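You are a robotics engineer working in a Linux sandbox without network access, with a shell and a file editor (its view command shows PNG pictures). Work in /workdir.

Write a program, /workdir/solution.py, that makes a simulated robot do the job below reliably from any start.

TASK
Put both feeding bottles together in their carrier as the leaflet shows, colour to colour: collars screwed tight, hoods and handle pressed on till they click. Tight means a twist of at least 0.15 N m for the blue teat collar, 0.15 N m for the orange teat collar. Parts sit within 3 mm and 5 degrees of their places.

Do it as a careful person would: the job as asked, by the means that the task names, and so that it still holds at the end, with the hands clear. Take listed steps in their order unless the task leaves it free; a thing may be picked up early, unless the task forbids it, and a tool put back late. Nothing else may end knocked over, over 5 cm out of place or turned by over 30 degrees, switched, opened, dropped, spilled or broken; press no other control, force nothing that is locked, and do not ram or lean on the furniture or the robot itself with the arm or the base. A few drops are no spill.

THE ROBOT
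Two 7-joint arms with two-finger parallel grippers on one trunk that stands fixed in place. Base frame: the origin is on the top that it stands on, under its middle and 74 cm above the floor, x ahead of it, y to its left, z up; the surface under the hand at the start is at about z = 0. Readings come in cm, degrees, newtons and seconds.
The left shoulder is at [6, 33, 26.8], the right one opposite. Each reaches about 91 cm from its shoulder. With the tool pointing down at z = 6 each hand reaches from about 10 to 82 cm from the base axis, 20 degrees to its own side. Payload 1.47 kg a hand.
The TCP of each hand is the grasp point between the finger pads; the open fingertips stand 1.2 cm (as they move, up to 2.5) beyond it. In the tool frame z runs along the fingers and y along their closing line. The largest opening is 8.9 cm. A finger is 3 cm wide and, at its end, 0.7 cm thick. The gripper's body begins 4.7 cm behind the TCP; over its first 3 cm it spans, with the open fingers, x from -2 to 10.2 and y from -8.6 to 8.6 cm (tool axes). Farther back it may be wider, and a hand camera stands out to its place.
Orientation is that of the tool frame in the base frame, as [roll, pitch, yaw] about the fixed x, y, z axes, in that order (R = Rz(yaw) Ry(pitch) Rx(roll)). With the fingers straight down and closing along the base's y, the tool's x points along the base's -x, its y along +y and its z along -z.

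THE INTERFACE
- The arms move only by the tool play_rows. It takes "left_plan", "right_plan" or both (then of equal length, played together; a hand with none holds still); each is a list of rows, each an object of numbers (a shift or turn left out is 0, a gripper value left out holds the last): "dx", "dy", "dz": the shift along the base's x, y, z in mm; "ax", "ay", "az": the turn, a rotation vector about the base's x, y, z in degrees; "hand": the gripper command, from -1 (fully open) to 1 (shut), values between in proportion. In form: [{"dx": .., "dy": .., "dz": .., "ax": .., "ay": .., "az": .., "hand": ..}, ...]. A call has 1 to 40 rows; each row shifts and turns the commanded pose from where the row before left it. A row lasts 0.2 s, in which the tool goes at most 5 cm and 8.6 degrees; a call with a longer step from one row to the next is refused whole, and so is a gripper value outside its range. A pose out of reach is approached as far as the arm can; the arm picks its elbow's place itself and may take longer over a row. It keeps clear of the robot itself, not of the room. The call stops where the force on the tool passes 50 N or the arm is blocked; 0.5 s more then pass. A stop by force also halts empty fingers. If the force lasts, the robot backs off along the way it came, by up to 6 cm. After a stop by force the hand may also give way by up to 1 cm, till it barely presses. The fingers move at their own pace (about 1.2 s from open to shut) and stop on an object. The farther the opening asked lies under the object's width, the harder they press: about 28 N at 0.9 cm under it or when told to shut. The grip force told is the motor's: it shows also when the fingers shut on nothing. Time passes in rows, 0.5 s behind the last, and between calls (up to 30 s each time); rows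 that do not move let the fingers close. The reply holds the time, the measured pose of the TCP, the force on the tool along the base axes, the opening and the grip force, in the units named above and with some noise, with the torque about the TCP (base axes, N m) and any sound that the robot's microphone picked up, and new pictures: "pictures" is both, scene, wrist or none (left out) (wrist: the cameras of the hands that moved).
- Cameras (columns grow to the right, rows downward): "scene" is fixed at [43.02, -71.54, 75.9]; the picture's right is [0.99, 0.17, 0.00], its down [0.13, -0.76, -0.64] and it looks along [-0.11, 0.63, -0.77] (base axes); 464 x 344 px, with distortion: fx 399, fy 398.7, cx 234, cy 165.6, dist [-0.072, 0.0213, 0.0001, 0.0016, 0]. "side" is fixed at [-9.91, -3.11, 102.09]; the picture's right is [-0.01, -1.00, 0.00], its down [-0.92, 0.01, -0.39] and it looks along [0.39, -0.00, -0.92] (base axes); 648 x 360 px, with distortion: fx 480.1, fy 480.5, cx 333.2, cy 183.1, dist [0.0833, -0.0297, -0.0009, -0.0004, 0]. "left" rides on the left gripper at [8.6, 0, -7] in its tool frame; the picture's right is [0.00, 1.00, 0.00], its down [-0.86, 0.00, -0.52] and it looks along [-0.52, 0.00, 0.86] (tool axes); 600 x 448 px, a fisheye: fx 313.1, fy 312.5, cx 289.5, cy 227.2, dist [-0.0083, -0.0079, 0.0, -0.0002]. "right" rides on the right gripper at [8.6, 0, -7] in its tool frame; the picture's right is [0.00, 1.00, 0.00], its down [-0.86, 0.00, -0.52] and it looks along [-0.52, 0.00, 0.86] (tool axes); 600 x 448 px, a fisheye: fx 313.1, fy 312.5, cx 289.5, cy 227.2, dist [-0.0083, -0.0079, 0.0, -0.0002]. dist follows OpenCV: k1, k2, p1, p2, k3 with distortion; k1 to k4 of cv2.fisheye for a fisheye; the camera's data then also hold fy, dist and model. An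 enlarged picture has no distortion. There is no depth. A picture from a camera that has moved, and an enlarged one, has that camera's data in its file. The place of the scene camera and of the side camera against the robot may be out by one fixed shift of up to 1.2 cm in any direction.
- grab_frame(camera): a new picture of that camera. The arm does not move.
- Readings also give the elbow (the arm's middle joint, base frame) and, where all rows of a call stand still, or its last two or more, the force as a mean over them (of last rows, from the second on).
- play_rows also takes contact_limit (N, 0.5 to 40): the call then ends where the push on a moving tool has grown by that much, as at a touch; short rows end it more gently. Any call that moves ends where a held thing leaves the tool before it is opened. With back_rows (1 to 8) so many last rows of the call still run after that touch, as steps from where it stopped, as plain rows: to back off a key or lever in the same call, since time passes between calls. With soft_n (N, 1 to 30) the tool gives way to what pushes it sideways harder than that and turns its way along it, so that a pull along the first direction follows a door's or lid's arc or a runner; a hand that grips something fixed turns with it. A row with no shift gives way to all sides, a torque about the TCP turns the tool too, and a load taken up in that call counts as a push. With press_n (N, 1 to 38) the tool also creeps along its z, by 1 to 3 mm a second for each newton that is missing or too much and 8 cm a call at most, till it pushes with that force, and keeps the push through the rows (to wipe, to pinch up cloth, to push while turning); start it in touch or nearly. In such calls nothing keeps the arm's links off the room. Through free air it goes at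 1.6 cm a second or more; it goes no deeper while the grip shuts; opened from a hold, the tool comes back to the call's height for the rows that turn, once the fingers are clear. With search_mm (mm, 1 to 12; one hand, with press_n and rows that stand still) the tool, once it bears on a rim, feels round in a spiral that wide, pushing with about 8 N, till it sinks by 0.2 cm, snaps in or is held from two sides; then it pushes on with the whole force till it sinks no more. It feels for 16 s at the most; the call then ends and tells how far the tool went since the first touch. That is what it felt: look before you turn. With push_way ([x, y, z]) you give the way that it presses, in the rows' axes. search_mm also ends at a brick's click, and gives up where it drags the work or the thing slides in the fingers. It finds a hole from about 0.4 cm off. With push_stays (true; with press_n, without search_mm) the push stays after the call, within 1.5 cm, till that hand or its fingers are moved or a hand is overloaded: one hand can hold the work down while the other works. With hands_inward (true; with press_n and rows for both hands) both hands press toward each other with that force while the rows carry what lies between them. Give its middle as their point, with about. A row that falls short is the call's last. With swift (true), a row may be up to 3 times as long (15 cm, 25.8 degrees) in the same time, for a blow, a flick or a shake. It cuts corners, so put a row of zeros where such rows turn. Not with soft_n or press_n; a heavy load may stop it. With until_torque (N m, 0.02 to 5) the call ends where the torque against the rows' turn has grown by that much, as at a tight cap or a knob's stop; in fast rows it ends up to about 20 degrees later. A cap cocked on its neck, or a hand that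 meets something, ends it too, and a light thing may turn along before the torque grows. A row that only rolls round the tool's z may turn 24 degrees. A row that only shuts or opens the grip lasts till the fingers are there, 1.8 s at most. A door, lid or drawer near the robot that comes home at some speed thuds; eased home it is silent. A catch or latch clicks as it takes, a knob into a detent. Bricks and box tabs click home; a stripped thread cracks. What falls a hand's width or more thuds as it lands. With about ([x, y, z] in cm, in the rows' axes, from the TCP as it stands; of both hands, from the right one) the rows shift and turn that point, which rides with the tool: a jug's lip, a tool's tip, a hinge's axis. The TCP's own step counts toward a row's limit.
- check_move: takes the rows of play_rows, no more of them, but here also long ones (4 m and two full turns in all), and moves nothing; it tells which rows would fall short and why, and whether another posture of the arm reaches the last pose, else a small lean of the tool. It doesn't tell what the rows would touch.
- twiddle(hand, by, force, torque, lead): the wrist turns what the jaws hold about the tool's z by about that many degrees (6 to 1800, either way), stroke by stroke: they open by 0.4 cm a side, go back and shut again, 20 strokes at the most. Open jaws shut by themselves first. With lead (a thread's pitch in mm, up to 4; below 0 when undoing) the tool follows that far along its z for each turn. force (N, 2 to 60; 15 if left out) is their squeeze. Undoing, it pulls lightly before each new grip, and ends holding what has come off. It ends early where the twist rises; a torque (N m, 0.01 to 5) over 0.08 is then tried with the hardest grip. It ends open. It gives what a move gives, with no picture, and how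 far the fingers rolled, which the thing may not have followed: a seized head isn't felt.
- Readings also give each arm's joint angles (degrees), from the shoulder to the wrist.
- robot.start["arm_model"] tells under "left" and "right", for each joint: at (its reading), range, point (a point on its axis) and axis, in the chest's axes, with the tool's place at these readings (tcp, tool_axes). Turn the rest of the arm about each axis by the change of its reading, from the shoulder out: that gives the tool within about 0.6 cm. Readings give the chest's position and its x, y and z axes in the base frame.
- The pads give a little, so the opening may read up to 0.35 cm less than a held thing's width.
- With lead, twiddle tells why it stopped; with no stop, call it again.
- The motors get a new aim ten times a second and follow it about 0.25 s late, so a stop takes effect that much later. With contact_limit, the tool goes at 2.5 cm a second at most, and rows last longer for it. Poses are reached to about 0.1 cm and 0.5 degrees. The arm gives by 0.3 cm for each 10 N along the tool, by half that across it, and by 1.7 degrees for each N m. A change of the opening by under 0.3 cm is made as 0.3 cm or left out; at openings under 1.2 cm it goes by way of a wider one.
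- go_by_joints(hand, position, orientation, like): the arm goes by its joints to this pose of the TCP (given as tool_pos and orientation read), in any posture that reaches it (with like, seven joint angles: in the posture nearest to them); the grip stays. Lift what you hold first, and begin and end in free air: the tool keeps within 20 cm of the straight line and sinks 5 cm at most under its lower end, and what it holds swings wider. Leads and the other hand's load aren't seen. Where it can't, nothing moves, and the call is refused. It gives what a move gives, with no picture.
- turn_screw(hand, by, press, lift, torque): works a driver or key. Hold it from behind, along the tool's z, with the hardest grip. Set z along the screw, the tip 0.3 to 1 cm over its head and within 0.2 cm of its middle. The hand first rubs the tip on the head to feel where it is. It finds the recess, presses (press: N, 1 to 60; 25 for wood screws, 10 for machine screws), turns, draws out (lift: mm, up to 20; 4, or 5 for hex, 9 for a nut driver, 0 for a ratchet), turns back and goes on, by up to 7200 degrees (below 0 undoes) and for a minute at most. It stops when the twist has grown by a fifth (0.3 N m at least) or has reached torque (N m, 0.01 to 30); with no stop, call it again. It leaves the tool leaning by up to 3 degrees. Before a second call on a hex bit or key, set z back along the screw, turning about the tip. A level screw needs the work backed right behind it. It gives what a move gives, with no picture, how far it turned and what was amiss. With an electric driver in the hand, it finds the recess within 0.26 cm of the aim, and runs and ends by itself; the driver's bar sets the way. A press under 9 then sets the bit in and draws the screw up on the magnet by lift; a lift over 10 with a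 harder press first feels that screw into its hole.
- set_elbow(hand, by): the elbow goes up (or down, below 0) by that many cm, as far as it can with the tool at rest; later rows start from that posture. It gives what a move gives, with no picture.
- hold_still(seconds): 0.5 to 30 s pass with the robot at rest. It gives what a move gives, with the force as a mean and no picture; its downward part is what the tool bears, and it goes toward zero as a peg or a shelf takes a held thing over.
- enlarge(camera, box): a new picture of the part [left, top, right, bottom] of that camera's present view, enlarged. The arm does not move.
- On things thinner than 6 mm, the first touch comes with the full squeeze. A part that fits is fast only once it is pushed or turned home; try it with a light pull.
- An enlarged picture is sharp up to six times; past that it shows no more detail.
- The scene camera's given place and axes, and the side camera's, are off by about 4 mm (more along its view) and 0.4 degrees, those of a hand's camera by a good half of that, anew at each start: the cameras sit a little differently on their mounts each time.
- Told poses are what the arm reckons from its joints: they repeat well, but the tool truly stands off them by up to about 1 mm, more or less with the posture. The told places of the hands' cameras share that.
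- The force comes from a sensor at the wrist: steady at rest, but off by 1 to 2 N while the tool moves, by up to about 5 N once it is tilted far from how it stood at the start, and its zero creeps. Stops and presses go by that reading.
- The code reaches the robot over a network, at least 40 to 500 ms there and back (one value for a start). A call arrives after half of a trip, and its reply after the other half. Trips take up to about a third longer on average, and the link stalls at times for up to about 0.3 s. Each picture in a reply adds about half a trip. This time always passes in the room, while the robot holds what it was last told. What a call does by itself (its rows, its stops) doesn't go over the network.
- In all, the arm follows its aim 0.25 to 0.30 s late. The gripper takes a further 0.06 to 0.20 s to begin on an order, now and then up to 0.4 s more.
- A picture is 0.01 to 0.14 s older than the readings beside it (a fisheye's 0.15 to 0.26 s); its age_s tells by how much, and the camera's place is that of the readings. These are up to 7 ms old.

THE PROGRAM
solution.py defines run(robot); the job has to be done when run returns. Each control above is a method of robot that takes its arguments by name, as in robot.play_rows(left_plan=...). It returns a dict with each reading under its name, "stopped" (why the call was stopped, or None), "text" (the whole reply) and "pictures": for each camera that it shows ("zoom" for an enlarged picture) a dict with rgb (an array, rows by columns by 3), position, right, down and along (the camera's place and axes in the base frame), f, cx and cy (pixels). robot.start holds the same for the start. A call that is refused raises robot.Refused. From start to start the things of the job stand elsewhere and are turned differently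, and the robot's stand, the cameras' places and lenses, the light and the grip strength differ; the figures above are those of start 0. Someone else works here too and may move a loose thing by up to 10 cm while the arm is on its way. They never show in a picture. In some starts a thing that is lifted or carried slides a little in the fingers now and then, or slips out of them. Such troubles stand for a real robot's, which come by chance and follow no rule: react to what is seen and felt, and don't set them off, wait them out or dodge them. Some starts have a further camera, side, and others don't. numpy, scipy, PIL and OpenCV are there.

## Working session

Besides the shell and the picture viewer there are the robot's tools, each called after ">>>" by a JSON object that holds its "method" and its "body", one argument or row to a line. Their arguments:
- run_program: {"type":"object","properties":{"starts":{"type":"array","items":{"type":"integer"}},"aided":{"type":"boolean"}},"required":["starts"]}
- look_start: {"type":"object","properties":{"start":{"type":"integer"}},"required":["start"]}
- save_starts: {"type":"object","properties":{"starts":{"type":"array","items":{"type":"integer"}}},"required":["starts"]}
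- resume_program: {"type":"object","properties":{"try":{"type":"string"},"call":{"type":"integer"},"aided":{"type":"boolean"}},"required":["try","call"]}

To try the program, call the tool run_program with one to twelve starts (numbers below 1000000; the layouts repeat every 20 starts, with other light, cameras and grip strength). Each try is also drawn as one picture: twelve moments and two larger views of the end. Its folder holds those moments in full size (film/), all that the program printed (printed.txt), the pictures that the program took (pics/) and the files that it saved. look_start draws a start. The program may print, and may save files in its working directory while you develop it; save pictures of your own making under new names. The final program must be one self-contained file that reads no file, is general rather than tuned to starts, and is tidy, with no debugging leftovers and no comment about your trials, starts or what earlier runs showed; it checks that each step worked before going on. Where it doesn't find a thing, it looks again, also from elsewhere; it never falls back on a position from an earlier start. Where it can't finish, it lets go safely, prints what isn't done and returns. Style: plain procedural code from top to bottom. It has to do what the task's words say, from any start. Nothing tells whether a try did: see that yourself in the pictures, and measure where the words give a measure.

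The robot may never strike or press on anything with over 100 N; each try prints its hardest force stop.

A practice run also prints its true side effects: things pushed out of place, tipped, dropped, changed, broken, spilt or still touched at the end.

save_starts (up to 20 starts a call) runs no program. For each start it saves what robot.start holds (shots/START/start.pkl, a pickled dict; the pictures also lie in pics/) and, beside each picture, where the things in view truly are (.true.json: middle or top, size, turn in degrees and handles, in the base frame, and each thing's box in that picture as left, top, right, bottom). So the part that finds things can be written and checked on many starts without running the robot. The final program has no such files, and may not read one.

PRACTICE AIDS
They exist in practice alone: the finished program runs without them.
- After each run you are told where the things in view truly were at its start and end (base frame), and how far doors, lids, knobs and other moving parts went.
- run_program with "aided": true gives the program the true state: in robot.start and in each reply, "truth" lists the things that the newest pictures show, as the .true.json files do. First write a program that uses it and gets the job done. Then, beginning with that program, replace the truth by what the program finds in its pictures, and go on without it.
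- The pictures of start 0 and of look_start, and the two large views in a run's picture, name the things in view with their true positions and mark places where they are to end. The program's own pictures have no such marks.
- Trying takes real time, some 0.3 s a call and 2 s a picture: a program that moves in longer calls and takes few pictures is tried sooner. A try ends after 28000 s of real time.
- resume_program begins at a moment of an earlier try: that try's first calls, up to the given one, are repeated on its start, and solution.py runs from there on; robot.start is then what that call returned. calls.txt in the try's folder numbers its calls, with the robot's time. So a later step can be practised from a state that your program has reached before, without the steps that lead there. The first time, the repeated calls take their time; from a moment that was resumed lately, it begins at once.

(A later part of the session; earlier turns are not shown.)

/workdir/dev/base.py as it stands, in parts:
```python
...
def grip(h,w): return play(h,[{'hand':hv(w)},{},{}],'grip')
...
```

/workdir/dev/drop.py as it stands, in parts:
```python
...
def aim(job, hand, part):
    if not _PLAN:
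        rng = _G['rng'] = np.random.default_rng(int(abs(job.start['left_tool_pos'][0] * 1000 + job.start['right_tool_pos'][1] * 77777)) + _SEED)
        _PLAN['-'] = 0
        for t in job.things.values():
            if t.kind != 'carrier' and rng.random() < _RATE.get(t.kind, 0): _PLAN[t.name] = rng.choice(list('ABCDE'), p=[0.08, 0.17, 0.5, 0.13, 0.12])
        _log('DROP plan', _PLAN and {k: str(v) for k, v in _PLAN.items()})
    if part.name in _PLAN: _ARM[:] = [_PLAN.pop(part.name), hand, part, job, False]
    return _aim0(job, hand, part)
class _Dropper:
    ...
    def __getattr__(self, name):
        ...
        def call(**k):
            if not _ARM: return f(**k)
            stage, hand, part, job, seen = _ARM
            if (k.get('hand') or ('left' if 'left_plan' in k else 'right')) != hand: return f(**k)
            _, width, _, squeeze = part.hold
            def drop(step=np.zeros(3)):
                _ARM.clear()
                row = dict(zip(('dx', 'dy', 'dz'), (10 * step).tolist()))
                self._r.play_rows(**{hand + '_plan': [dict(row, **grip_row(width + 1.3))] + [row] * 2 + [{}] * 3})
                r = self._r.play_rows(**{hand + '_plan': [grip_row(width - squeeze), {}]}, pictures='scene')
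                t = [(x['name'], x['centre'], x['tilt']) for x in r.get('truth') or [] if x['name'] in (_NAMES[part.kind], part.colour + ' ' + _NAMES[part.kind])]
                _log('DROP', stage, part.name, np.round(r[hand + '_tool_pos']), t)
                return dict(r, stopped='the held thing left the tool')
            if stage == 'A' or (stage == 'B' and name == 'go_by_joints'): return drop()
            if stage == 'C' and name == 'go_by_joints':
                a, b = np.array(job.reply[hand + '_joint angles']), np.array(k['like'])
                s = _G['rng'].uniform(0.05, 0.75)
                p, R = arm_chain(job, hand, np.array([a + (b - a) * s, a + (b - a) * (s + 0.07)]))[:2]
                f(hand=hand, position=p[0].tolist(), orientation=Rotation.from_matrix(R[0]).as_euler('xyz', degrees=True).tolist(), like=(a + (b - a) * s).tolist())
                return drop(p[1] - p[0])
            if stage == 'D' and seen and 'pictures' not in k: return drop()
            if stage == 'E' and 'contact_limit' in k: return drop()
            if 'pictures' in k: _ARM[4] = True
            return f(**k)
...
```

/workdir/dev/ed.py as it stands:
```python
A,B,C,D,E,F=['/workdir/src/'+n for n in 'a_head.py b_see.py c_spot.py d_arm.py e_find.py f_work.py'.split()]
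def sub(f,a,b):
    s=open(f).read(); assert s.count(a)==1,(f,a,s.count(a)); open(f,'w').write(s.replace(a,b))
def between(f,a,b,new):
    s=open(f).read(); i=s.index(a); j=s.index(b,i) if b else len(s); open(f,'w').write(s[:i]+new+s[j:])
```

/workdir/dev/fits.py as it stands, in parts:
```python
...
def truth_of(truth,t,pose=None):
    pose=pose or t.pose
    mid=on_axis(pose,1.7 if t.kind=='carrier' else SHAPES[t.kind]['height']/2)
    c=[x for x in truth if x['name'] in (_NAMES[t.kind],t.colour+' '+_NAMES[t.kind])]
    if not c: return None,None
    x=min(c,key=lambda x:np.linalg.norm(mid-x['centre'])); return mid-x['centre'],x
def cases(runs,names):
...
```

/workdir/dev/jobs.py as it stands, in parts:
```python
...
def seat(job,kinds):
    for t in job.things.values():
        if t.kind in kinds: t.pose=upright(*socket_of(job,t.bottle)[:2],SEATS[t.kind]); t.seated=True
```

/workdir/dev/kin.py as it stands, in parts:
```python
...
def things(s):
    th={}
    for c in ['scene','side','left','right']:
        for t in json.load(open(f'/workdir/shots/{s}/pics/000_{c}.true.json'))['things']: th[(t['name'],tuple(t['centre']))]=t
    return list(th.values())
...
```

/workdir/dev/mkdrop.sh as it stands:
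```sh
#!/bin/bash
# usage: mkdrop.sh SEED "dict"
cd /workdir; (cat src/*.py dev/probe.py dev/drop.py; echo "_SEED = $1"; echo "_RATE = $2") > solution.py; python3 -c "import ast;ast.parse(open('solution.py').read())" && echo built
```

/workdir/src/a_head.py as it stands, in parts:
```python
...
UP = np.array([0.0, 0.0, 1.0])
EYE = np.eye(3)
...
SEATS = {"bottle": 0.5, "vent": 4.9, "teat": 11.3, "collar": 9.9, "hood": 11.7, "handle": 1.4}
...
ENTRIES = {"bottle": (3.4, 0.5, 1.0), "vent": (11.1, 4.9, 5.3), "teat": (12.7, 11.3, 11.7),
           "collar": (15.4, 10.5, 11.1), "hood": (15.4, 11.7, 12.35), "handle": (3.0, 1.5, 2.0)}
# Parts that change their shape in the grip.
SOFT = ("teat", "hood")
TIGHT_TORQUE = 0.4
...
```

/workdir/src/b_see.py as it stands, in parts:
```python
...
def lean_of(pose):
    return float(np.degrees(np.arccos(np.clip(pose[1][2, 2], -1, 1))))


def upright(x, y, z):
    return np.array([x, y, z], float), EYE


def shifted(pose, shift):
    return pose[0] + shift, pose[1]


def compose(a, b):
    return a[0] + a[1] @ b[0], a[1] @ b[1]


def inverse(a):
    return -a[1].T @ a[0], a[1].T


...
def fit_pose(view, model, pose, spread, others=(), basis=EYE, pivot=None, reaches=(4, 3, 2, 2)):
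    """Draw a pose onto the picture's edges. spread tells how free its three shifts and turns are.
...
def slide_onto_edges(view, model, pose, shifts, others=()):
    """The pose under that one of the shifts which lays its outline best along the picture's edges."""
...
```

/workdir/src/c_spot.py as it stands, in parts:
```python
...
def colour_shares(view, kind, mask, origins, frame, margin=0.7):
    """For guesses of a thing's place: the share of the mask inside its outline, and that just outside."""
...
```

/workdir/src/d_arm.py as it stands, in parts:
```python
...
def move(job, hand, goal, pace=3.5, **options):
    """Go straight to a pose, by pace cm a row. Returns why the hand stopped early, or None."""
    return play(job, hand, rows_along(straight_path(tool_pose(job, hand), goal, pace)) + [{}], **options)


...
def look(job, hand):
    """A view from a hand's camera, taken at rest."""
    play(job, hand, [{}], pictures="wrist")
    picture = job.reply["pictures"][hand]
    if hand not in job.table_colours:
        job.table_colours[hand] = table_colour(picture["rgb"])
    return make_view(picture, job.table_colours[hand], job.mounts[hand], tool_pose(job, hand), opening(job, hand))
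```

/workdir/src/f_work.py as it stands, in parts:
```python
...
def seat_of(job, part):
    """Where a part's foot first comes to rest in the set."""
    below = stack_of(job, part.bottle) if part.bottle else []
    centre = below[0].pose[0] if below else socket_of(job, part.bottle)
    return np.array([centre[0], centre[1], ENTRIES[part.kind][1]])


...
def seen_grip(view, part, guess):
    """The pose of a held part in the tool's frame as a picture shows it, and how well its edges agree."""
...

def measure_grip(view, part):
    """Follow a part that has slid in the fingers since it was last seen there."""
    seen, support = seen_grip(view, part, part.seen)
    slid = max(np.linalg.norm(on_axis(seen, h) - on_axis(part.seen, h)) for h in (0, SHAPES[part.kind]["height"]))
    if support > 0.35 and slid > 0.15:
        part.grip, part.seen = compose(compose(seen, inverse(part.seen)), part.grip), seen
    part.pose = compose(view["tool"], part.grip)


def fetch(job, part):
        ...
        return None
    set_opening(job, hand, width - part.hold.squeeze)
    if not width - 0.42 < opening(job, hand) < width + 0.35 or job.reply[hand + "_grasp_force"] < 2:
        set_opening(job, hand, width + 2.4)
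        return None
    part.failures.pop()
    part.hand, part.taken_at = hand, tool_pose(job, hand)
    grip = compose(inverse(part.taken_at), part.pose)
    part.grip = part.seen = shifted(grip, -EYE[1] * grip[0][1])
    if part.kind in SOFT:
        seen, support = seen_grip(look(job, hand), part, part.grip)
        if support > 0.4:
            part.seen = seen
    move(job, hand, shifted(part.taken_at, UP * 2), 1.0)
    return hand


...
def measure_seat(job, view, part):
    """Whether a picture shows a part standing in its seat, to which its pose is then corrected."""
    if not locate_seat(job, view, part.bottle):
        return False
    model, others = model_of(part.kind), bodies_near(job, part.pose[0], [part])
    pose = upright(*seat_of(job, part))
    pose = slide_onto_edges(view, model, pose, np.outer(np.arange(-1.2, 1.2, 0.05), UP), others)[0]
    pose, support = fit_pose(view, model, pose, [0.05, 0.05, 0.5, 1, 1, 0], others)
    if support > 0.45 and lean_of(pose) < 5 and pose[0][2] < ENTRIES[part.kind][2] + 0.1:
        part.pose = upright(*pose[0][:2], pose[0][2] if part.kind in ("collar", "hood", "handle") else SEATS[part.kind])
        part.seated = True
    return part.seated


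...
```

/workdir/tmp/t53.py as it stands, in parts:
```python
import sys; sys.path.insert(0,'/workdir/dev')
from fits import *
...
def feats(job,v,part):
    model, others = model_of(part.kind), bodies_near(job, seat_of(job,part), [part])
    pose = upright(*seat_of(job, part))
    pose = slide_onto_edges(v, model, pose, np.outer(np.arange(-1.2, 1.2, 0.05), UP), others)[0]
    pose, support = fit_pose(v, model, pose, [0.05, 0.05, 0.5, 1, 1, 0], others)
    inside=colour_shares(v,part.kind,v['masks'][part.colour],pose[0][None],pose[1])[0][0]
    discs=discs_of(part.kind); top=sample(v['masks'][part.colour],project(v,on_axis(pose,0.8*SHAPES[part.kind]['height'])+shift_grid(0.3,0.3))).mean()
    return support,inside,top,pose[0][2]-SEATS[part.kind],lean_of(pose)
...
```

```bash
cd /workdir && python3 - <<'E'
import re,glob,pickle,numpy as np
np.set_printoptions(precision=2,suppress=True,linewidth=200)
R=pickle.load(open('tmp/seat.pkl','rb'))
for r in sorted([r for r in R if r[:2]==('bottle','pos')],key=lambda r:r[5][0])[:4]: print(r[2:5],np.array(r[5]))
S={'teat':[],'hood':[]}
for f in sorted(glob.glob('runs/02[3-9]_*/log.txt')+glob.glob('runs/031_*/log.txt')):
    L=open(f).read().split('\n')
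    for a,b in zip(L,L[1:]):
        m=re.match(r' = seen_grip\(\w+ (teat|hood) <\[(.*?)\] l(\S+) h(\S+)>\) -> \(<\[(.*?)\] l(\S+) h(\S+)>,(\S+)\)',a)
        if m and not b.startswith(' = measure_grip'):
            ax=lambda l,h: np.array([np.sin(l)*np.cos(h),np.sin(l)*np.sin(h),np.cos(l)])
            g=ax(*np.radians([float(m[3]),float(m[4])])); s=ax(*np.radians([float(m[6]),float(m[7])]))
            S[m[1]].append((np.degrees(np.arccos(min(1,g@s))),np.linalg.norm(np.array(m[2].split(),float)-np.array(m[5].split(),float)),float(m[8]),float(m[3]),f.split('/')[1]))
for k,v in S.items():
    a=np.array([x[:3] for x in v]); print(k,len(a),'med',np.median(a,0),'p90',np.percentile(a,90,axis=0))
    for x in sorted(v,reverse=True)[:9]: print('   ',np.array(x[:4]),x[4])
E
```

```text
('031_start61', 105, 'fit_part') [ 0.53  0.65  0.23 -1.15  0.87]
('029_start123', 59, 'fit_part') [ 0.7   0.86  0.26 -0.02  0.35]
('031_start69', 58, 'fit_part') [0.73 0.83 0.33 0.05 0.29]
('029_start122', 58, 'fit_part') [0.73 0.88 0.22 0.02 0.65]
teat 132 med [4.31 0.51 0.76] p90 [5.79 0.76 0.84]
    [ 10.31   0.81   0.82 165.1 ] 029_start127
    [  7.1    0.67   0.92 165.  ] 031_start69
    [  6.9    0.78   0.93 164.7 ] 027_start104
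    [  6.7    0.64   0.85 165.3 ] 028_start115
    [  6.6    0.79   0.78 164.9 ] 029_start129
    [  6.31   0.72   0.76 165.  ] 028_start113
    [  6.3    0.71   0.84 164.9 ] 031_start64
    [  6.3    0.69   0.81 165.3 ] 031_start67
    [  6.3    0.74   0.75 165.  ] 024_start44
hood 137 med [2.16 0.31 0.87] p90 [3.42 0.45 0.94]
    [ 15.38   0.64   0.69 179.8 ] 031_start64
    [ 11.6    0.65   0.82 179.9 ] 024_start48
    [10.8   0.57  0.98 45.  ] 031_start65
    [  8.42   0.29   0.91 165.1 ] 031_start69
    [ 5.8   0.35  0.9  45.3 ] 025_start50
    [  5.3    0.08   0.71 115.1 ] 031_start66
    [  4.2    0.33   0.93 154.8 ] 025_start50
    [  4.1    0.25   0.69 165.  ] 029_start127
    [  3.82   0.35   0.86 154.9 ] 027_start100
```

```bash
cd /workdir && python3 - <<'E'
import sys; sys.path.insert(0,'/workdir/dev')
from ed import *
sub(A,'''# Parts that change their shape in the grip.
SOFT = ("teat", "hood")''','''# Parts that change their shape in the grip, and the most tilt that this can seem to give them.
SOFT = {"teat": 12, "hood": 7}''')
between(F,'''    part.grip = part.seen = shifted(grip''','''    move(job, hand, shifted(part.taken_at''','''    part.grip = part.seen = shifted(grip, -EYE[1] * grip[0][1])
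    if part.kind in SOFT:
        note_squeezed_look(look(job, hand), part)
''')
sub(F,'''def measure_grip(view, part):''','''def note_squeezed_look(view, part):
    """Note how a soft part looks once it is gripped, so that its change of shape is not taken for a slide."""
    seen, support = seen_grip(view, part, part.grip)
    if support > 0.4:
        part.seen = seen
        if lean_of(compose(inverse(part.grip), seen)) > SOFT[part.kind]:
            part.grip = seen


def measure_grip(view, part):''')
between(F,'''    pose = upright(*seat_of(job, part))
    pose = slide_onto_edges(view, model, pose, np.outer''','''        part.pose = upright(*pose[0][:2], pose[0][2] if''','''    seat = upright(*seat_of(job, part))
    slid = slide_onto_edges(view, model, seat, np.outer(np.arange(-1.2, 1.2, 0.05), UP), others)[0]
    fits = [fit_pose(view, model, pose, [0.05, 0.05, 0.5, 1, 1, 0], others) for pose in (seat, slid)]
    pose, support = max(fits, key=lambda fit: fit[1])
    colour = colour_shares(view, part.kind, view["masks"][part.colour], pose[0][None], pose[1])[0][0]
    at_its_height = SEATS[part.kind] - 0.45 < pose[0][2] < ENTRIES[part.kind][2] + 0.1
    if support > 0.55 and colour > 0.35 and at_its_height and lean_of(pose) < 5:
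''')
E
cat > tmp/t54.py <<'E'
import sys; sys.path.insert(0,'/workdir/dev')
from fits import *
from multiprocessing import Pool
import os, collections
NEXT={'bottle':'vent','vent':'teat','teat':'collar','collar':'hood'}
def one(run):
    out=[]
    for c,job,v in cases([run],['fit_part','face_carrier']):
        if c['arg'][0] is None: continue
        part=job.things[c['arg'][0]]; good=True
        if v['truth']:
            e,x=truth_of(v['truth'],part,upright(*seat_of(job,part)))
            good=e is not None and np.hypot(*e[:2])<0.45 and abs(e[2])<1 and x['tilt']<6
        out.append((part.kind,'pos' if good else 'bad',measure_seat(job,v,part),run,c['n']))
        if good:
            part.pose=upright(*seat_of(job,part)[:2],SEATS[part.kind]); part.seated=True
            nx=part.bottle+' '+NEXT[part.kind] if part.kind in NEXT else None
            for n in [nx,{'blue bottle':'orange bottle','orange hood':'handle'}.get(part.name)]:
                if n: out.append((job.things[n].kind,'neg',measure_seat(job,v,job.things[n]),run,c['n'])); job.things[n].seated=False
    return out
if __name__=='__main__':
    runs=[d.split('/')[-2] for d in sorted(glob.glob('/workdir/runs/0[23]*/fits.pkl')) if int(d.split('/')[-2][:3])>=27 and os.path.getsize(d)>1000]
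    R=sum(Pool(2).map(one,runs),[])
    print(sorted(collections.Counter(r[:3] for r in R).items()))
    print([r for r in R if (r[1]=='pos')!=r[2]])
E
OMP_NUM_THREADS=1 python3 tmp/t54.py
```

```text
[(('bottle', 'neg', False), 24), (('bottle', 'pos', True), 48), (('collar', 'neg', False), 47), (('collar', 'pos', True), 48), (('handle', 'bad', False), 1), (('handle', 'neg', False), 23), (('handle', 'pos', True), 23), (('hood', 'bad', False), 5), (('hood', 'neg', False), 48), (('hood', 'pos', True), 47), (('teat', 'bad', False), 1), (('teat', 'neg', False), 48), (('teat', 'pos', True), 47), (('vent', 'neg', False), 48), (('vent', 'pos', True), 48)]
[]
```

```bash
cd /workdir && sed -i 's/p=\[0.08, 0.17, 0.5, 0.13, 0.12\]/p=[0.02, 0.06, 0.47, 0.4, 0.05]/; s/uniform(0.05, 0.75)/uniform(0.4, 0.92)/' dev/drop.py && dev/mkdrop.sh 11 "dict(bottle=0.15, vent=0.3, teat=0.3, collar=0.25, hood=0.35, handle=0.3)"; mkdir -p old/src032 && cp src/*.py old/src032/
```

```text
built
```

>>> {"method": "run_program", "body": {
  "starts": [64,67,70,71,72,73,74,75,76,77],
  "aided": true
}}

```text
start 64: the program ran to its end; ended at 936 s after 404 calls; force stops 0; side effects: none; picture: runs/032_start64/film.png
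truly, at the start (base frame, cm): bottle carrier middle [24.5, 5.6, 1.7], turned 125.0 degrees; blue feeding bottle middle [38.2, 40.9, 5.7], turned -100.0 degrees; vent tube middle [37.8, 32.8, 4.6], turned 80.0 degrees; teat middle [28.6, 26.3, 2.5], turned 80.0 degrees; orange feeding bottle middle [29.2, -41.8, 5.7], turned -81.0 degrees; vent tube middle [35.9, -32.7, 4.6], turned 99.0 degrees; teat middle [26.8, -26.0, 2.5], turned 99.0 degrees; blue teat collar middle [21.1, -42.0, 1.6], turned 99.0 degrees; blue bottle hood middle [23.2, 42.4, 2.7], turned 80.0 degrees; orange teat collar middle [20.9, 28.6, 1.6], turned 80.0 degrees; orange bottle hood middle [19.1, -28.2, 2.7], turned 99.0 degrees; carrier handle middle [37.2, -41.1, 9.7], turned 99.0 degrees; bottle leaflet middle [57.5, 1.0, 13.3], turned -90.0 degrees; green drying tray middle [29.9, 34.1, 3.0], turned -100.0 degrees; purple drying tray middle [28.0, -33.9, 3.0], turned -81.0 degrees
truly, at the end (base frame, cm): bottle carrier middle [24.6, 6.0, 1.7], turned 123.0 degrees; blue feeding bottle middle [21.6, 10.7, 5.8], turned -114.0 degrees; vent tube middle [21.5, 10.7, 8.8], turned 99.0 degrees; teat middle [21.6, 10.7, 13.4], turned 95.0 degrees; orange feeding bottle middle [27.8, 1.3, 5.8], turned 53.0 degrees; vent tube middle [27.7, 1.3, 8.8], turned 136.0 degrees; teat middle [27.8, 1.3, 13.4], turned 104.0 degrees; blue teat collar middle [21.6, 10.7, 11.1], turned -55.0 degrees; blue bottle hood middle [21.6, 10.7, 14.1], turned 109.0 degrees; orange teat collar middle [27.8, 1.3, 11.1], turned -120.0 degrees; orange bottle hood middle [27.8, 1.3, 14.1], turned 98.0 degrees; carrier handle middle [24.6, 6.0, 10.5], turned 128.0 degrees; green drying tray middle [29.9, 34.1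, 3.0], turned -100.0 degrees; purple drying tray middle [28.0, -33.9, 3.0], turned -81.0 degrees

start 67: the program ran to its end; ended at 887 s after 395 calls; force stops 0; side effects: none; picture: runs/032_start67/film.png
truly, at the start (base frame, cm): bottle carrier middle [27.7, 1.2, 1.7], turned 86.0 degrees; blue feeding bottle middle [38.0, 48.5, 5.7], turned -98.0 degrees; vent tube middle [37.9, 40.5, 4.6], turned 82.0 degrees; teat middle [28.8, 33.7, 2.5], turned 82.0 degrees; orange feeding bottle middle [27.8, -32.7, 5.7], turned -92.0 degrees; vent tube middle [36.1, -25.0, 4.6], turned 88.0 degrees; teat middle [28.4, -16.7, 2.5], turned 88.0 degrees; blue teat collar middle [19.8, -31.3, 1.6], turned 88.0 degrees; blue bottle hood middle [23.0, 49.7, 2.7], turned 82.0 degrees; orange teat collar middle [21.0, 35.8, 1.6], turned 82.0 degrees; orange bottle hood middle [20.4, -17.4, 2.7], turned 88.0 degrees; carrier handle middle [35.7, -33.5, 9.7], turned 88.0 degrees; bottle leaflet middle [56.0, 1.9, 13.3], turned -91.0 degrees; green drying tray middle [30.0, 41.6, 3.0], turned -98.0 degrees
truly, at the end (base frame, cm): bottle carrier middle [27.9, 1.7, 1.7], turned 84.0 degrees; blue feeding bottle middle [28.5, 7.3, 5.8], turned -157.0 degrees; vent tube middle [28.4, 7.3, 8.8], turned 70.0 degrees; teat middle [28.4, 7.3, 13.4], turned 77.0 degrees; orange feeding bottle middle [27.4, -3.8, 5.8], turned -5.0 degrees; vent tube middle [27.5, -3.7, 8.8], turned -28.0 degrees; teat middle [27.5, -3.7, 13.4], turned 73.0 degrees; blue teat collar middle [28.5, 7.3, 11.1], turned -123.0 degrees; blue bottle hood middle [28.5, 7.3, 14.1], turned 79.0 degrees; orange teat collar middle [27.4, -3.8, 11.1], turned -132.0 degrees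; orange bottle hood middle [27.4, -3.8, 14.1], turned 57.0 degrees; carrier handle middle [27.9, 1.7, 10.5], turned 76.0 degrees; green drying tray middle [30.0, 41.6, 3.0], turned -98.0 degrees; purple drying tray middle [28.1, -24.7, 3.0], turned -92.0 degrees

start 70: the program ran to its end; ended at 850 s after 410 calls; force stops 0; side effects: none; picture: runs/032_start70/film.png
truly, at the start (base frame, cm): bottle carrier middle [30.4, -2.4, 1.7], turned -37.0 degrees; blue feeding bottle middle [42.3, 38.5, 5.7], turned -94.0 degrees; vent tube middle [42.7, 30.4, 4.6], turned 86.0 degrees; teat middle [34.2, 23.0, 2.5], turned 86.0 degrees; orange feeding bottle middle [34.2, -37.3, 5.7], turned -80.0 degrees; vent tube middle [40.7, -28.0, 4.6], turned 100.0 degrees; teat middle [31.5, -21.5, 2.5], turned 100.0 degrees; blue teat collar middle [26.1, -37.7, 1.6], turned 100.0 degrees; blue bottle hood middle [27.2, 38.5, 2.7], turned 86.0 degrees; orange teat collar middle [26.3, 24.5, 1.6], turned 86.0 degrees; orange bottle hood middle [23.7, -23.9, 2.7], turned 100.0 degrees; carrier handle middle [42.2, -36.4, 9.7], turned 100.0 degrees; green drying tray middle [34.7, 31.0, 3.0], turned -94.0 degrees; bottle leaflet middle [60.6, -7.5, 13.3], turned -93.0 degrees; purple drying tray middle [32.8, -29.4, 3.0], turned -80.0 degrees
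truly, at the end (base frame, cm): bottle carrier middle [31.1, -2.2, 1.7], turned -38.0 degrees; blue feeding bottle middle [26.7, 1.1, 5.8], turned -103.0 degrees; vent tube middle [26.6, 1.1, 8.8], turned 119.0 degrees; teat middle [26.7, 1.1, 13.4], turned 88.0 degrees; orange feeding bottle middle [35.5, -5.7, 5.8], turned 179.0 degrees; vent tube middle [35.5, -5.6, 8.8], turned 90.0 degrees; teat middle [35.5, -5.6, 13.4], turned 86.0 degrees; blue teat collar middle [26.7, 1.1, 11.1], turned -38.0 degrees; blue bottle hood middle [26.7, 1.1, 14.1], turned -142.0 degrees; orange teat collar middle [35.5, -5.7, 11.1], turned -128.0 degrees; orange bottle hood middle [35.5, -5.7, 14.1], turned 100.0 degrees; carrier handle middle [31.1, -2.2, 10.5], turned 150.0 degrees; green drying tray middle [34.7, 31.0, 3.0], turned -94.0 degrees; purple drying tray middle [32.8, -29.4, 3.0], turned -80.0 degrees

start 71: the program ran to its end; ended at 901 s after 382 calls; force stops 0; side effects: none; picture: runs/032_start71/film.png
truly, at the start (base frame, cm): bottle carrier middle [33.6, 2.4, 1.7], turned 95.0 degrees; blue feeding bottle middle [40.6, 41.1, 5.7], turned -96.0 degrees; vent tube middle [40.8, 33.0, 4.6], turned 84.0 degrees; teat middle [32.0, 25.9, 2.5], turned 84.0 degrees; orange feeding bottle middle [32.2, -39.4, 5.7], turned -95.0 degrees; vent tube middle [40.9, -32.1, 4.6], turned 85.0 degrees; teat middle [33.6, -23.4, 2.5], turned 85.0 degrees; blue teat collar middle [24.3, -37.7, 1.6], turned 85.0 degrees; blue bottle hood middle [25.6, 41.6, 2.7], turned 84.0 degrees; orange teat collar middle [24.1, 27.7, 1.6], turned 84.0 degrees; orange bottle hood middle [25.6, -23.7, 2.7], turned 85.0 degrees; carrier handle middle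 [40.1, -40.6, 9.7], turned 85.0 degrees; bottle leaflet middle [60.7, 3.6, 13.3], turned -89.0 degrees; green drying tray middle [32.8, 33.8, 3.0], turned -96.0 degrees; purple drying tray middle [32.9, -31.4, 3.0], turned -95.0 degrees
truly, at the end (base frame, cm): bottle carrier middle [34.4, 1.9, 1.7], turned 93.0 degrees; blue feeding bottle middle [34.1, 7.5, 5.8], turned -130.0 degrees; vent tube middle [34.1, 7.5, 8.8], turned 76.0 degrees; teat middle [34.1, 7.5, 13.4], turned 75.0 degrees; orange feeding bottle middle [34.8, -3.7, 5.8], turned 27.0 degrees; vent tube middle [34.9, -3.7, 8.8], turned 48.0 degrees; teat middle [46.3, 17.9, 2.1], turned 135.0 degrees; blue teat collar middle [34.1, 7.5, 11.1], turned -120.0 degrees; blue bottle hood middle [25.6, 41.6, 2.7], turned 84.0 degrees; orange teat collar middle [46.6, 18.0, 2.1], turned 147.0 degrees; orange bottle hood middle [25.6, -23.7, 2.7], turned 85.0 degrees; carrier handle middle [40.1, -40.6, 9.7], turned 85.0 degrees; green drying tray middle [32.8, 33.8, 3.0], turned -96.0 degrees; purple drying tray middle [32.9, -31.4, 3.0], turned -95.0 degrees
Stopped: the orange collar could not be put in its place. Not done: orange collar, blue hood, orange hood, handle.

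start 72: the program ran to its end; ended at 827 s after 424 calls; force stops 0; side effects: none; picture: runs/032_start72/film.png
truly, at the start (base frame, cm): bottle carrier middle [35.3, 19.7, 1.7], turned 178.0 degrees; blue feeding bottle middle [38.1, 48.2, 5.7], turned -88.0 degrees; vent tube middle [39.4, 40.2, 4.6], turned 92.0 degrees; teat middle [31.6, 32.0, 2.5], turned 92.0 degrees; orange feeding bottle middle [31.9, -32.2, 5.7], turned -100.0 degrees; vent tube middle [41.2, -25.8, 4.6], turned 80.0 degrees; teat middle [34.8, -16.5, 2.5], turned 80.0 degrees; blue teat collar middle [24.2, -29.8, 1.6], turned 80.0 degrees; blue bottle hood middle [23.2, 46.8, 2.7], turned 92.0 degrees; orange teat collar middle [23.6, 32.8, 1.6], turned 92.0 degrees; orange bottle hood middle [26.7, -16.0, 2.7], turned 80.0 degrees; carrier handle middle [39.7, -34.1, 9.7], turned 80.0 degrees; bottle leaflet middle [62.6, 11.4, 13.3], turned -90.0 degrees; green drying tray middle [31.4, 40.0, 3.0], turned -88.0 degrees; purple drying tray middle [33.3, -24.3, 3.0], turned -100.0 degrees
truly, at the end (base frame, cm): bottle carrier middle [35.2, 19.6, 1.7], turned 177.0 degrees; blue feeding bottle middle [29.6, 19.9, 5.8], turned 78.0 degrees; vent tube middle [29.7, 19.8, 8.8], turned -61.0 degrees; teat middle [29.7, 19.9, 13.4], turned 75.0 degrees; orange feeding bottle middle [40.8, 19.3, 5.8], turned 0.0 degrees; vent tube middle [40.8, 19.3, 8.8], turned 80.0 degrees; teat middle [40.9, 19.3, 13.4], turned 64.0 degrees; blue teat collar middle [29.6, 19.9, 11.1], turned -36.0 degrees; blue bottle hood middle [29.6, 19.9, 14.1], turned 152.0 degrees; orange teat collar middle [40.8, 19.3, 11.1], turned -107.0 degrees; orange bottle hood middle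 [40.8, 19.3, 14.1], turned 79.0 degrees; carrier handle middle [35.2, 19.6, 10.5], turned 80.0 degrees; green drying tray middle [31.4, 40.0, 3.0], turned -88.0 degrees; purple drying tray middle [33.3, -24.3, 3.0], turned -100.0 degrees

start 73: the program ran to its end; ended at 1081 s after 503 calls; force stops 0; side effects: none; picture: runs/032_start73/film.png
truly, at the start (base frame, cm): bottle carrier middle [23.6, 3.0, 1.7], turned -166.0 degrees; blue feeding bottle middle [35.7, 39.8, 5.7], turned -86.0 degrees; vent tube middle [37.3, 31.9, 4.6], turned 94.0 degrees; teat middle [30.0, 23.3, 2.5], turned 94.0 degrees; orange feeding bottle middle [28.8, -39.4, 5.7], turned -101.0 degrees; vent tube middle [38.2, -33.2, 4.6], turned 79.0 degrees; teat middle [32.0, -23.8, 2.5], turned 79.0 degrees; blue teat collar middle [21.2, -36.9, 1.6], turned 79.0 degrees; blue bottle hood middle [20.8, 37.7, 2.7], turned 94.0 degrees; orange teat collar middle [21.9, 23.7, 1.6], turned 94.0 degrees; orange bottle hood middle [23.9, -23.2, 2.7], turned 79.0 degrees; carrier handle middle [36.6, -41.5, 9.7], turned 79.0 degrees; bottle leaflet middle [57.5, 1.0, 13.3], turned -90.0 degrees; green drying tray middle [29.3, 31.3, 3.0], turned -86.0 degrees; purple drying tray middle [30.4, -31.6, 3.0], turned -101.0 degrees
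truly, at the end (base frame, cm): bottle carrier middle [23.2, 2.9, 1.7], turned -166.0 degrees; blue feeding bottle middle [28.7, 4.3, 5.8], turned -52.0 degrees; vent tube middle [28.7, 4.3, 8.8], turned 82.0 degrees; teat middle [28.7, 4.3, 13.4], turned 79.0 degrees; orange feeding bottle middle [17.8, 1.6, 5.8], turned 4.0 degrees; vent tube middle [17.7, 1.5, 8.8], turned 115.0 degrees; teat middle [17.7, 1.5, 13.4], turned 17.0 degrees; blue teat collar middle [28.7, 4.3, 11.1], turned -128.0 degrees; blue bottle hood middle [28.7, 4.3, 14.1], turned 95.0 degrees; orange teat collar middle [17.8, 1.6, 11.1], turned -166.0 degrees; orange bottle hood middle [17.8, 1.6, 14.2], turned 145.0 degrees; carrier handle middle [23.2, 2.9, 10.5], turned 29.0 degrees; purple drying tray middle [30.4, -31.6, 3.0], turned -101.0 degrees; green drying tray middle [29.3, 31.3, 3.0], turned -86.0 degrees

start 74: the program ran to its end; ended at 839 s after 402 calls; force stops 0; side effects: none; picture: runs/032_start74/film.png
truly, at the start (base frame, cm): bottle carrier middle [35.9, -2.3, 1.7], turned -159.0 degrees; blue feeding bottle middle [38.5, 44.6, 5.7], turned -83.0 degrees; vent tube middle [40.4, 36.8, 4.6], turned 97.0 degrees; teat middle [33.4, 27.9, 2.5], turned 97.0 degrees; orange feeding bottle middle [32.8, -38.2, 5.7], turned -95.0 degrees; vent tube middle [41.5, -30.9, 4.6], turned 85.0 degrees; teat middle [34.3, -22.2, 2.5], turned 85.0 degrees; blue teat collar middle [24.9, -36.4, 1.6], turned 85.0 degrees; blue bottle hood middle [23.7, 41.9, 2.7], turned 97.0 degrees; orange teat collar middle [25.3, 27.9, 1.6], turned 97.0 degrees; orange bottle hood middle [26.2, -22.5, 2.7], turned 85.0 degrees; carrier handle middle [40.7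, -39.4, 9.7], turned 85.0 degrees; green drying tray middle [32.4, 35.8, 3.0], turned -83.0 degrees; bottle leaflet middle [61.4, 7.6, 13.3], turned -87.0 degrees; purple drying tray middle [33.5, -30.2, 3.0], turned -95.0 degrees
truly, at the end (base frame, cm): bottle carrier middle [36.7, -2.5, 1.7], turned -159.0 degrees; blue feeding bottle middle [41.9, -0.6, 5.8], turned -42.0 degrees; vent tube middle [42.0, -0.5, 8.8], turned 88.0 degrees; teat middle [41.9, -0.5, 13.4], turned 88.0 degrees; orange feeding bottle middle [31.5, -4.5, 5.8], turned -61.0 degrees; vent tube middle [31.5, -4.5, 8.8], turned 43.0 degrees; teat middle [31.5, -4.5, 13.4], turned -7.0 degrees; blue teat collar middle [41.9, -0.6, 11.1], turned -122.0 degrees; blue bottle hood middle [41.9, -0.6, 14.1], turned 97.0 degrees; orange teat collar middle [31.5, -4.5, 11.1], turned 151.0 degrees; orange bottle hood middle [31.5, -4.5, 14.1], turned 14.0 degrees; carrier handle middle [35.2, -3.3, 3.7], turned 33.0 degrees; green drying tray middle [32.4, 35.8, 3.0], turned -83.0 degrees; purple drying tray middle [33.5, -30.2, 3.0], turned -95.0 degrees
Stopped: the handle is nowhere to be seen. Not done: handle.

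start 75: the program ran to its end; ended at 885 s after 387 calls; force stops 0; side effects: none; picture: runs/032_start75/film.png
truly, at the start (base frame, cm): bottle carrier middle [22.6, -7.0, 1.7], turned -22.0 degrees; blue feeding bottle middle [36.3, 25.8, 5.7], turned -101.0 degrees; vent tube middle [35.7, 17.7, 4.6], turned 79.0 degrees; teat middle [26.3, 11.4, 2.5], turned 79.0 degrees; orange feeding bottle middle [31.2, -48.9, 5.7], turned -73.0 degrees; vent tube middle [36.6, -38.9, 4.6], turned 107.0 degrees; teat middle [26.6, -33.6, 2.5], turned 107.0 degrees; blue teat collar middle [23.3, -50.2, 1.6], turned 107.0 degrees; blue bottle hood middle [21.4, 27.7, 2.7], turned 79.0 degrees; orange teat collar middle [18.7, 14.0, 1.6], turned 79.0 degrees; orange bottle hood middle [19.3, -36.8, 2.7], turned 107.0 degrees; carrier handle middle [39.0, -47.1, 9.7], turned 107.0 degrees; bottle leaflet middle [57.5, -9.0, 13.3], turned -90.0 degrees; green drying tray middle [27.9, 19.3, 3.0], turned -101.0 degrees; purple drying tray middle [28.9, -41.2, 3.0], turned -73.0 degrees
truly, at the end (base frame, cm): bottle carrier middle [22.8, -7.2, 1.7], turned -24.0 degrees; blue feeding bottle middle [17.7, -5.0, 5.8], turned -83.0 degrees; vent tube middle [17.6, -5.0, 8.8], turned 158.0 degrees; teat middle [17.6, -5.0, 13.4], turned 140.0 degrees; orange feeding bottle middle [27.9, -9.4, 5.8], turned -15.0 degrees; vent tube middle [28.0, -9.4, 8.8], turned 82.0 degrees; teat middle [27.9, -9.3, 13.4], turned 91.0 degrees; blue teat collar middle [17.7, -5.0, 11.1], turned -2.0 degrees; blue bottle hood middle [17.7, -5.0, 14.1], turned 158.0 degrees; orange teat collar middle [27.9, -9.4, 11.1], turned -134.0 degrees; orange bottle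 hood middle [27.9, -9.4, 14.1], turned 110.0 degrees; carrier handle middle [22.8, -7.2, 10.5], turned 10.0 degrees; purple drying tray middle [28.9, -41.2, 3.0], turned -73.0 degrees; green drying tray middle [27.9, 19.3, 3.0], turned -101.0 degrees

start 76: the program ran to its end; ended at 902 s after 393 calls; force stops 0; side effects: none; picture: runs/032_start76/film.png
truly, at the start (base frame, cm): bottle carrier middle [29.7, -3.8, 1.7], turned 8.0 degrees; blue feeding bottle middle [35.6, 37.4, 5.7], turned -65.0 degrees; vent tube middle [39.9, 30.5, 4.6], turned 115.0 degrees; teat middle [36.0, 19.9, 2.5], turned 115.0 degrees; orange feeding bottle middle [33.7, -45.6, 5.7], turned -100.0 degrees; vent tube middle [43.0, -39.1, 4.6], turned 80.0 degrees; teat middle [36.6, -29.8, 2.5], turned 80.0 degrees; blue teat collar middle [26.0, -43.2, 1.6], turned 80.0 degrees; blue bottle hood middle [22.4, 30.2, 2.7], turned 115.0 degrees; orange teat collar middle [28.3, 17.5, 1.6], turned 115.0 degrees; orange bottle hood middle [28.5, -29.4, 2.7], turned 80.0 degrees; carrier handle middle [41.5, -47.5, 9.7], turned 80.0 degrees; bottle leaflet middle [62.3, -4.4, 13.3], turned -89.0 degrees; green drying tray middle [32.6, 27.2, 3.0], turned -65.0 degrees; purple drying tray middle [35.1, -37.7, 3.0], turned -100.0 degrees
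truly, at the end (base frame, cm): bottle carrier middle [30.4, -3.7, 1.7], turned 8.0 degrees; blue feeding bottle middle [36.0, -2.9, 5.8], turned -59.0 degrees; vent tube middle [36.0, -2.9, 8.8], turned 100.0 degrees; teat middle [36.0, -2.9, 13.4], turned -127.0 degrees; orange feeding bottle middle [24.9, -4.4, 5.8], turned -112.0 degrees; teat middle [24.9, -4.5, 13.4], turned -14.0 degrees; blue teat collar middle [36.0, -2.9, 11.1], turned -135.0 degrees; blue bottle hood middle [36.0, -2.9, 14.1], turned 119.0 degrees; orange teat collar middle [24.9, -4.4, 11.1], turned -35.0 degrees; orange bottle hood middle [24.9, -4.4, 14.1], turned -1.0 degrees; carrier handle middle [30.4, -3.7, 10.5], turned -85.0 degrees; purple drying tray middle [35.1, -37.7, 3.0], turned -100.0 degrees; green drying tray middle [32.6, 27.2, 3.0], turned -65.0 degrees

start 77: the program ran to its end; ended at 871 s after 427 calls; force stops 0; side effects: none; picture: runs/032_start77/film.png
truly, at the start (base frame, cm): bottle carrier middle [26.7, -4.3, 1.7], turned -23.0 degrees; blue feeding bottle middle [42.1, 36.6, 5.7], turned -105.0 degrees; vent tube middle [41.1, 28.6, 4.6], turned 75.0 degrees; teat middle [31.3, 22.9, 2.5], turned 75.0 degrees; orange feeding bottle middle [35.5, -40.6, 5.7], turned -75.0 degrees; vent tube middle [41.2, -30.8, 4.6], turned 105.0 degrees; teat middle [31.4, -25.2, 2.5], turned 105.0 degrees; blue teat collar middle [27.5, -41.7, 1.6], turned 105.0 degrees; blue bottle hood middle [27.4, 39.4, 2.7], turned 75.0 degrees; orange teat collar middle [23.8, 25.9, 1.6], turned 75.0 degrees; orange bottle hood middle [23.9, -28.2, 2.7], turned 105.0 degrees; carrier handle middle [43.4, -39.1, 9.7], turned 105.0 degrees;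 bottle leaflet middle [61.9, -5.0, 13.3], turned -88.0 degrees; green drying tray middle [33.3, 30.6, 3.0], turned -105.0 degrees; purple drying tray middle [33.4, -32.9, 3.0], turned -75.0 degrees
truly, at the end (base frame, cm): bottle carrier middle [27.1, -4.3, 1.7], turned -25.0 degrees; blue feeding bottle middle [22.0, -2.0, 5.8], turned -91.0 degrees; vent tube middle [22.0, -2.0, 8.8], turned 147.0 degrees; teat middle [22.1, -1.9, 13.4], turned 106.0 degrees; orange feeding bottle middle [32.1, -6.5, 5.8], turned 156.0 degrees; vent tube middle [32.1, -6.5, 8.8], turned 23.0 degrees; teat middle [32.1, -6.5, 13.4], turned 74.0 degrees; blue teat collar middle [22.0, -2.0, 11.1], turned -11.0 degrees; blue bottle hood middle [22.0, -2.0, 14.1], turned 140.0 degrees; orange teat collar middle [32.1, -6.5, 11.1], turned -153.0 degrees; orange bottle hood middle [32.1, -6.5, 14.1], turned 101.0 degrees; carrier handle middle [27.1, -4.3, 10.5], turned 103.0 degrees; purple drying tray middle [33.4, -32.9, 3.0], turned -75.0 degrees; green drying tray middle [33.3, 30.6, 3.0], turned -105.0 degrees
```

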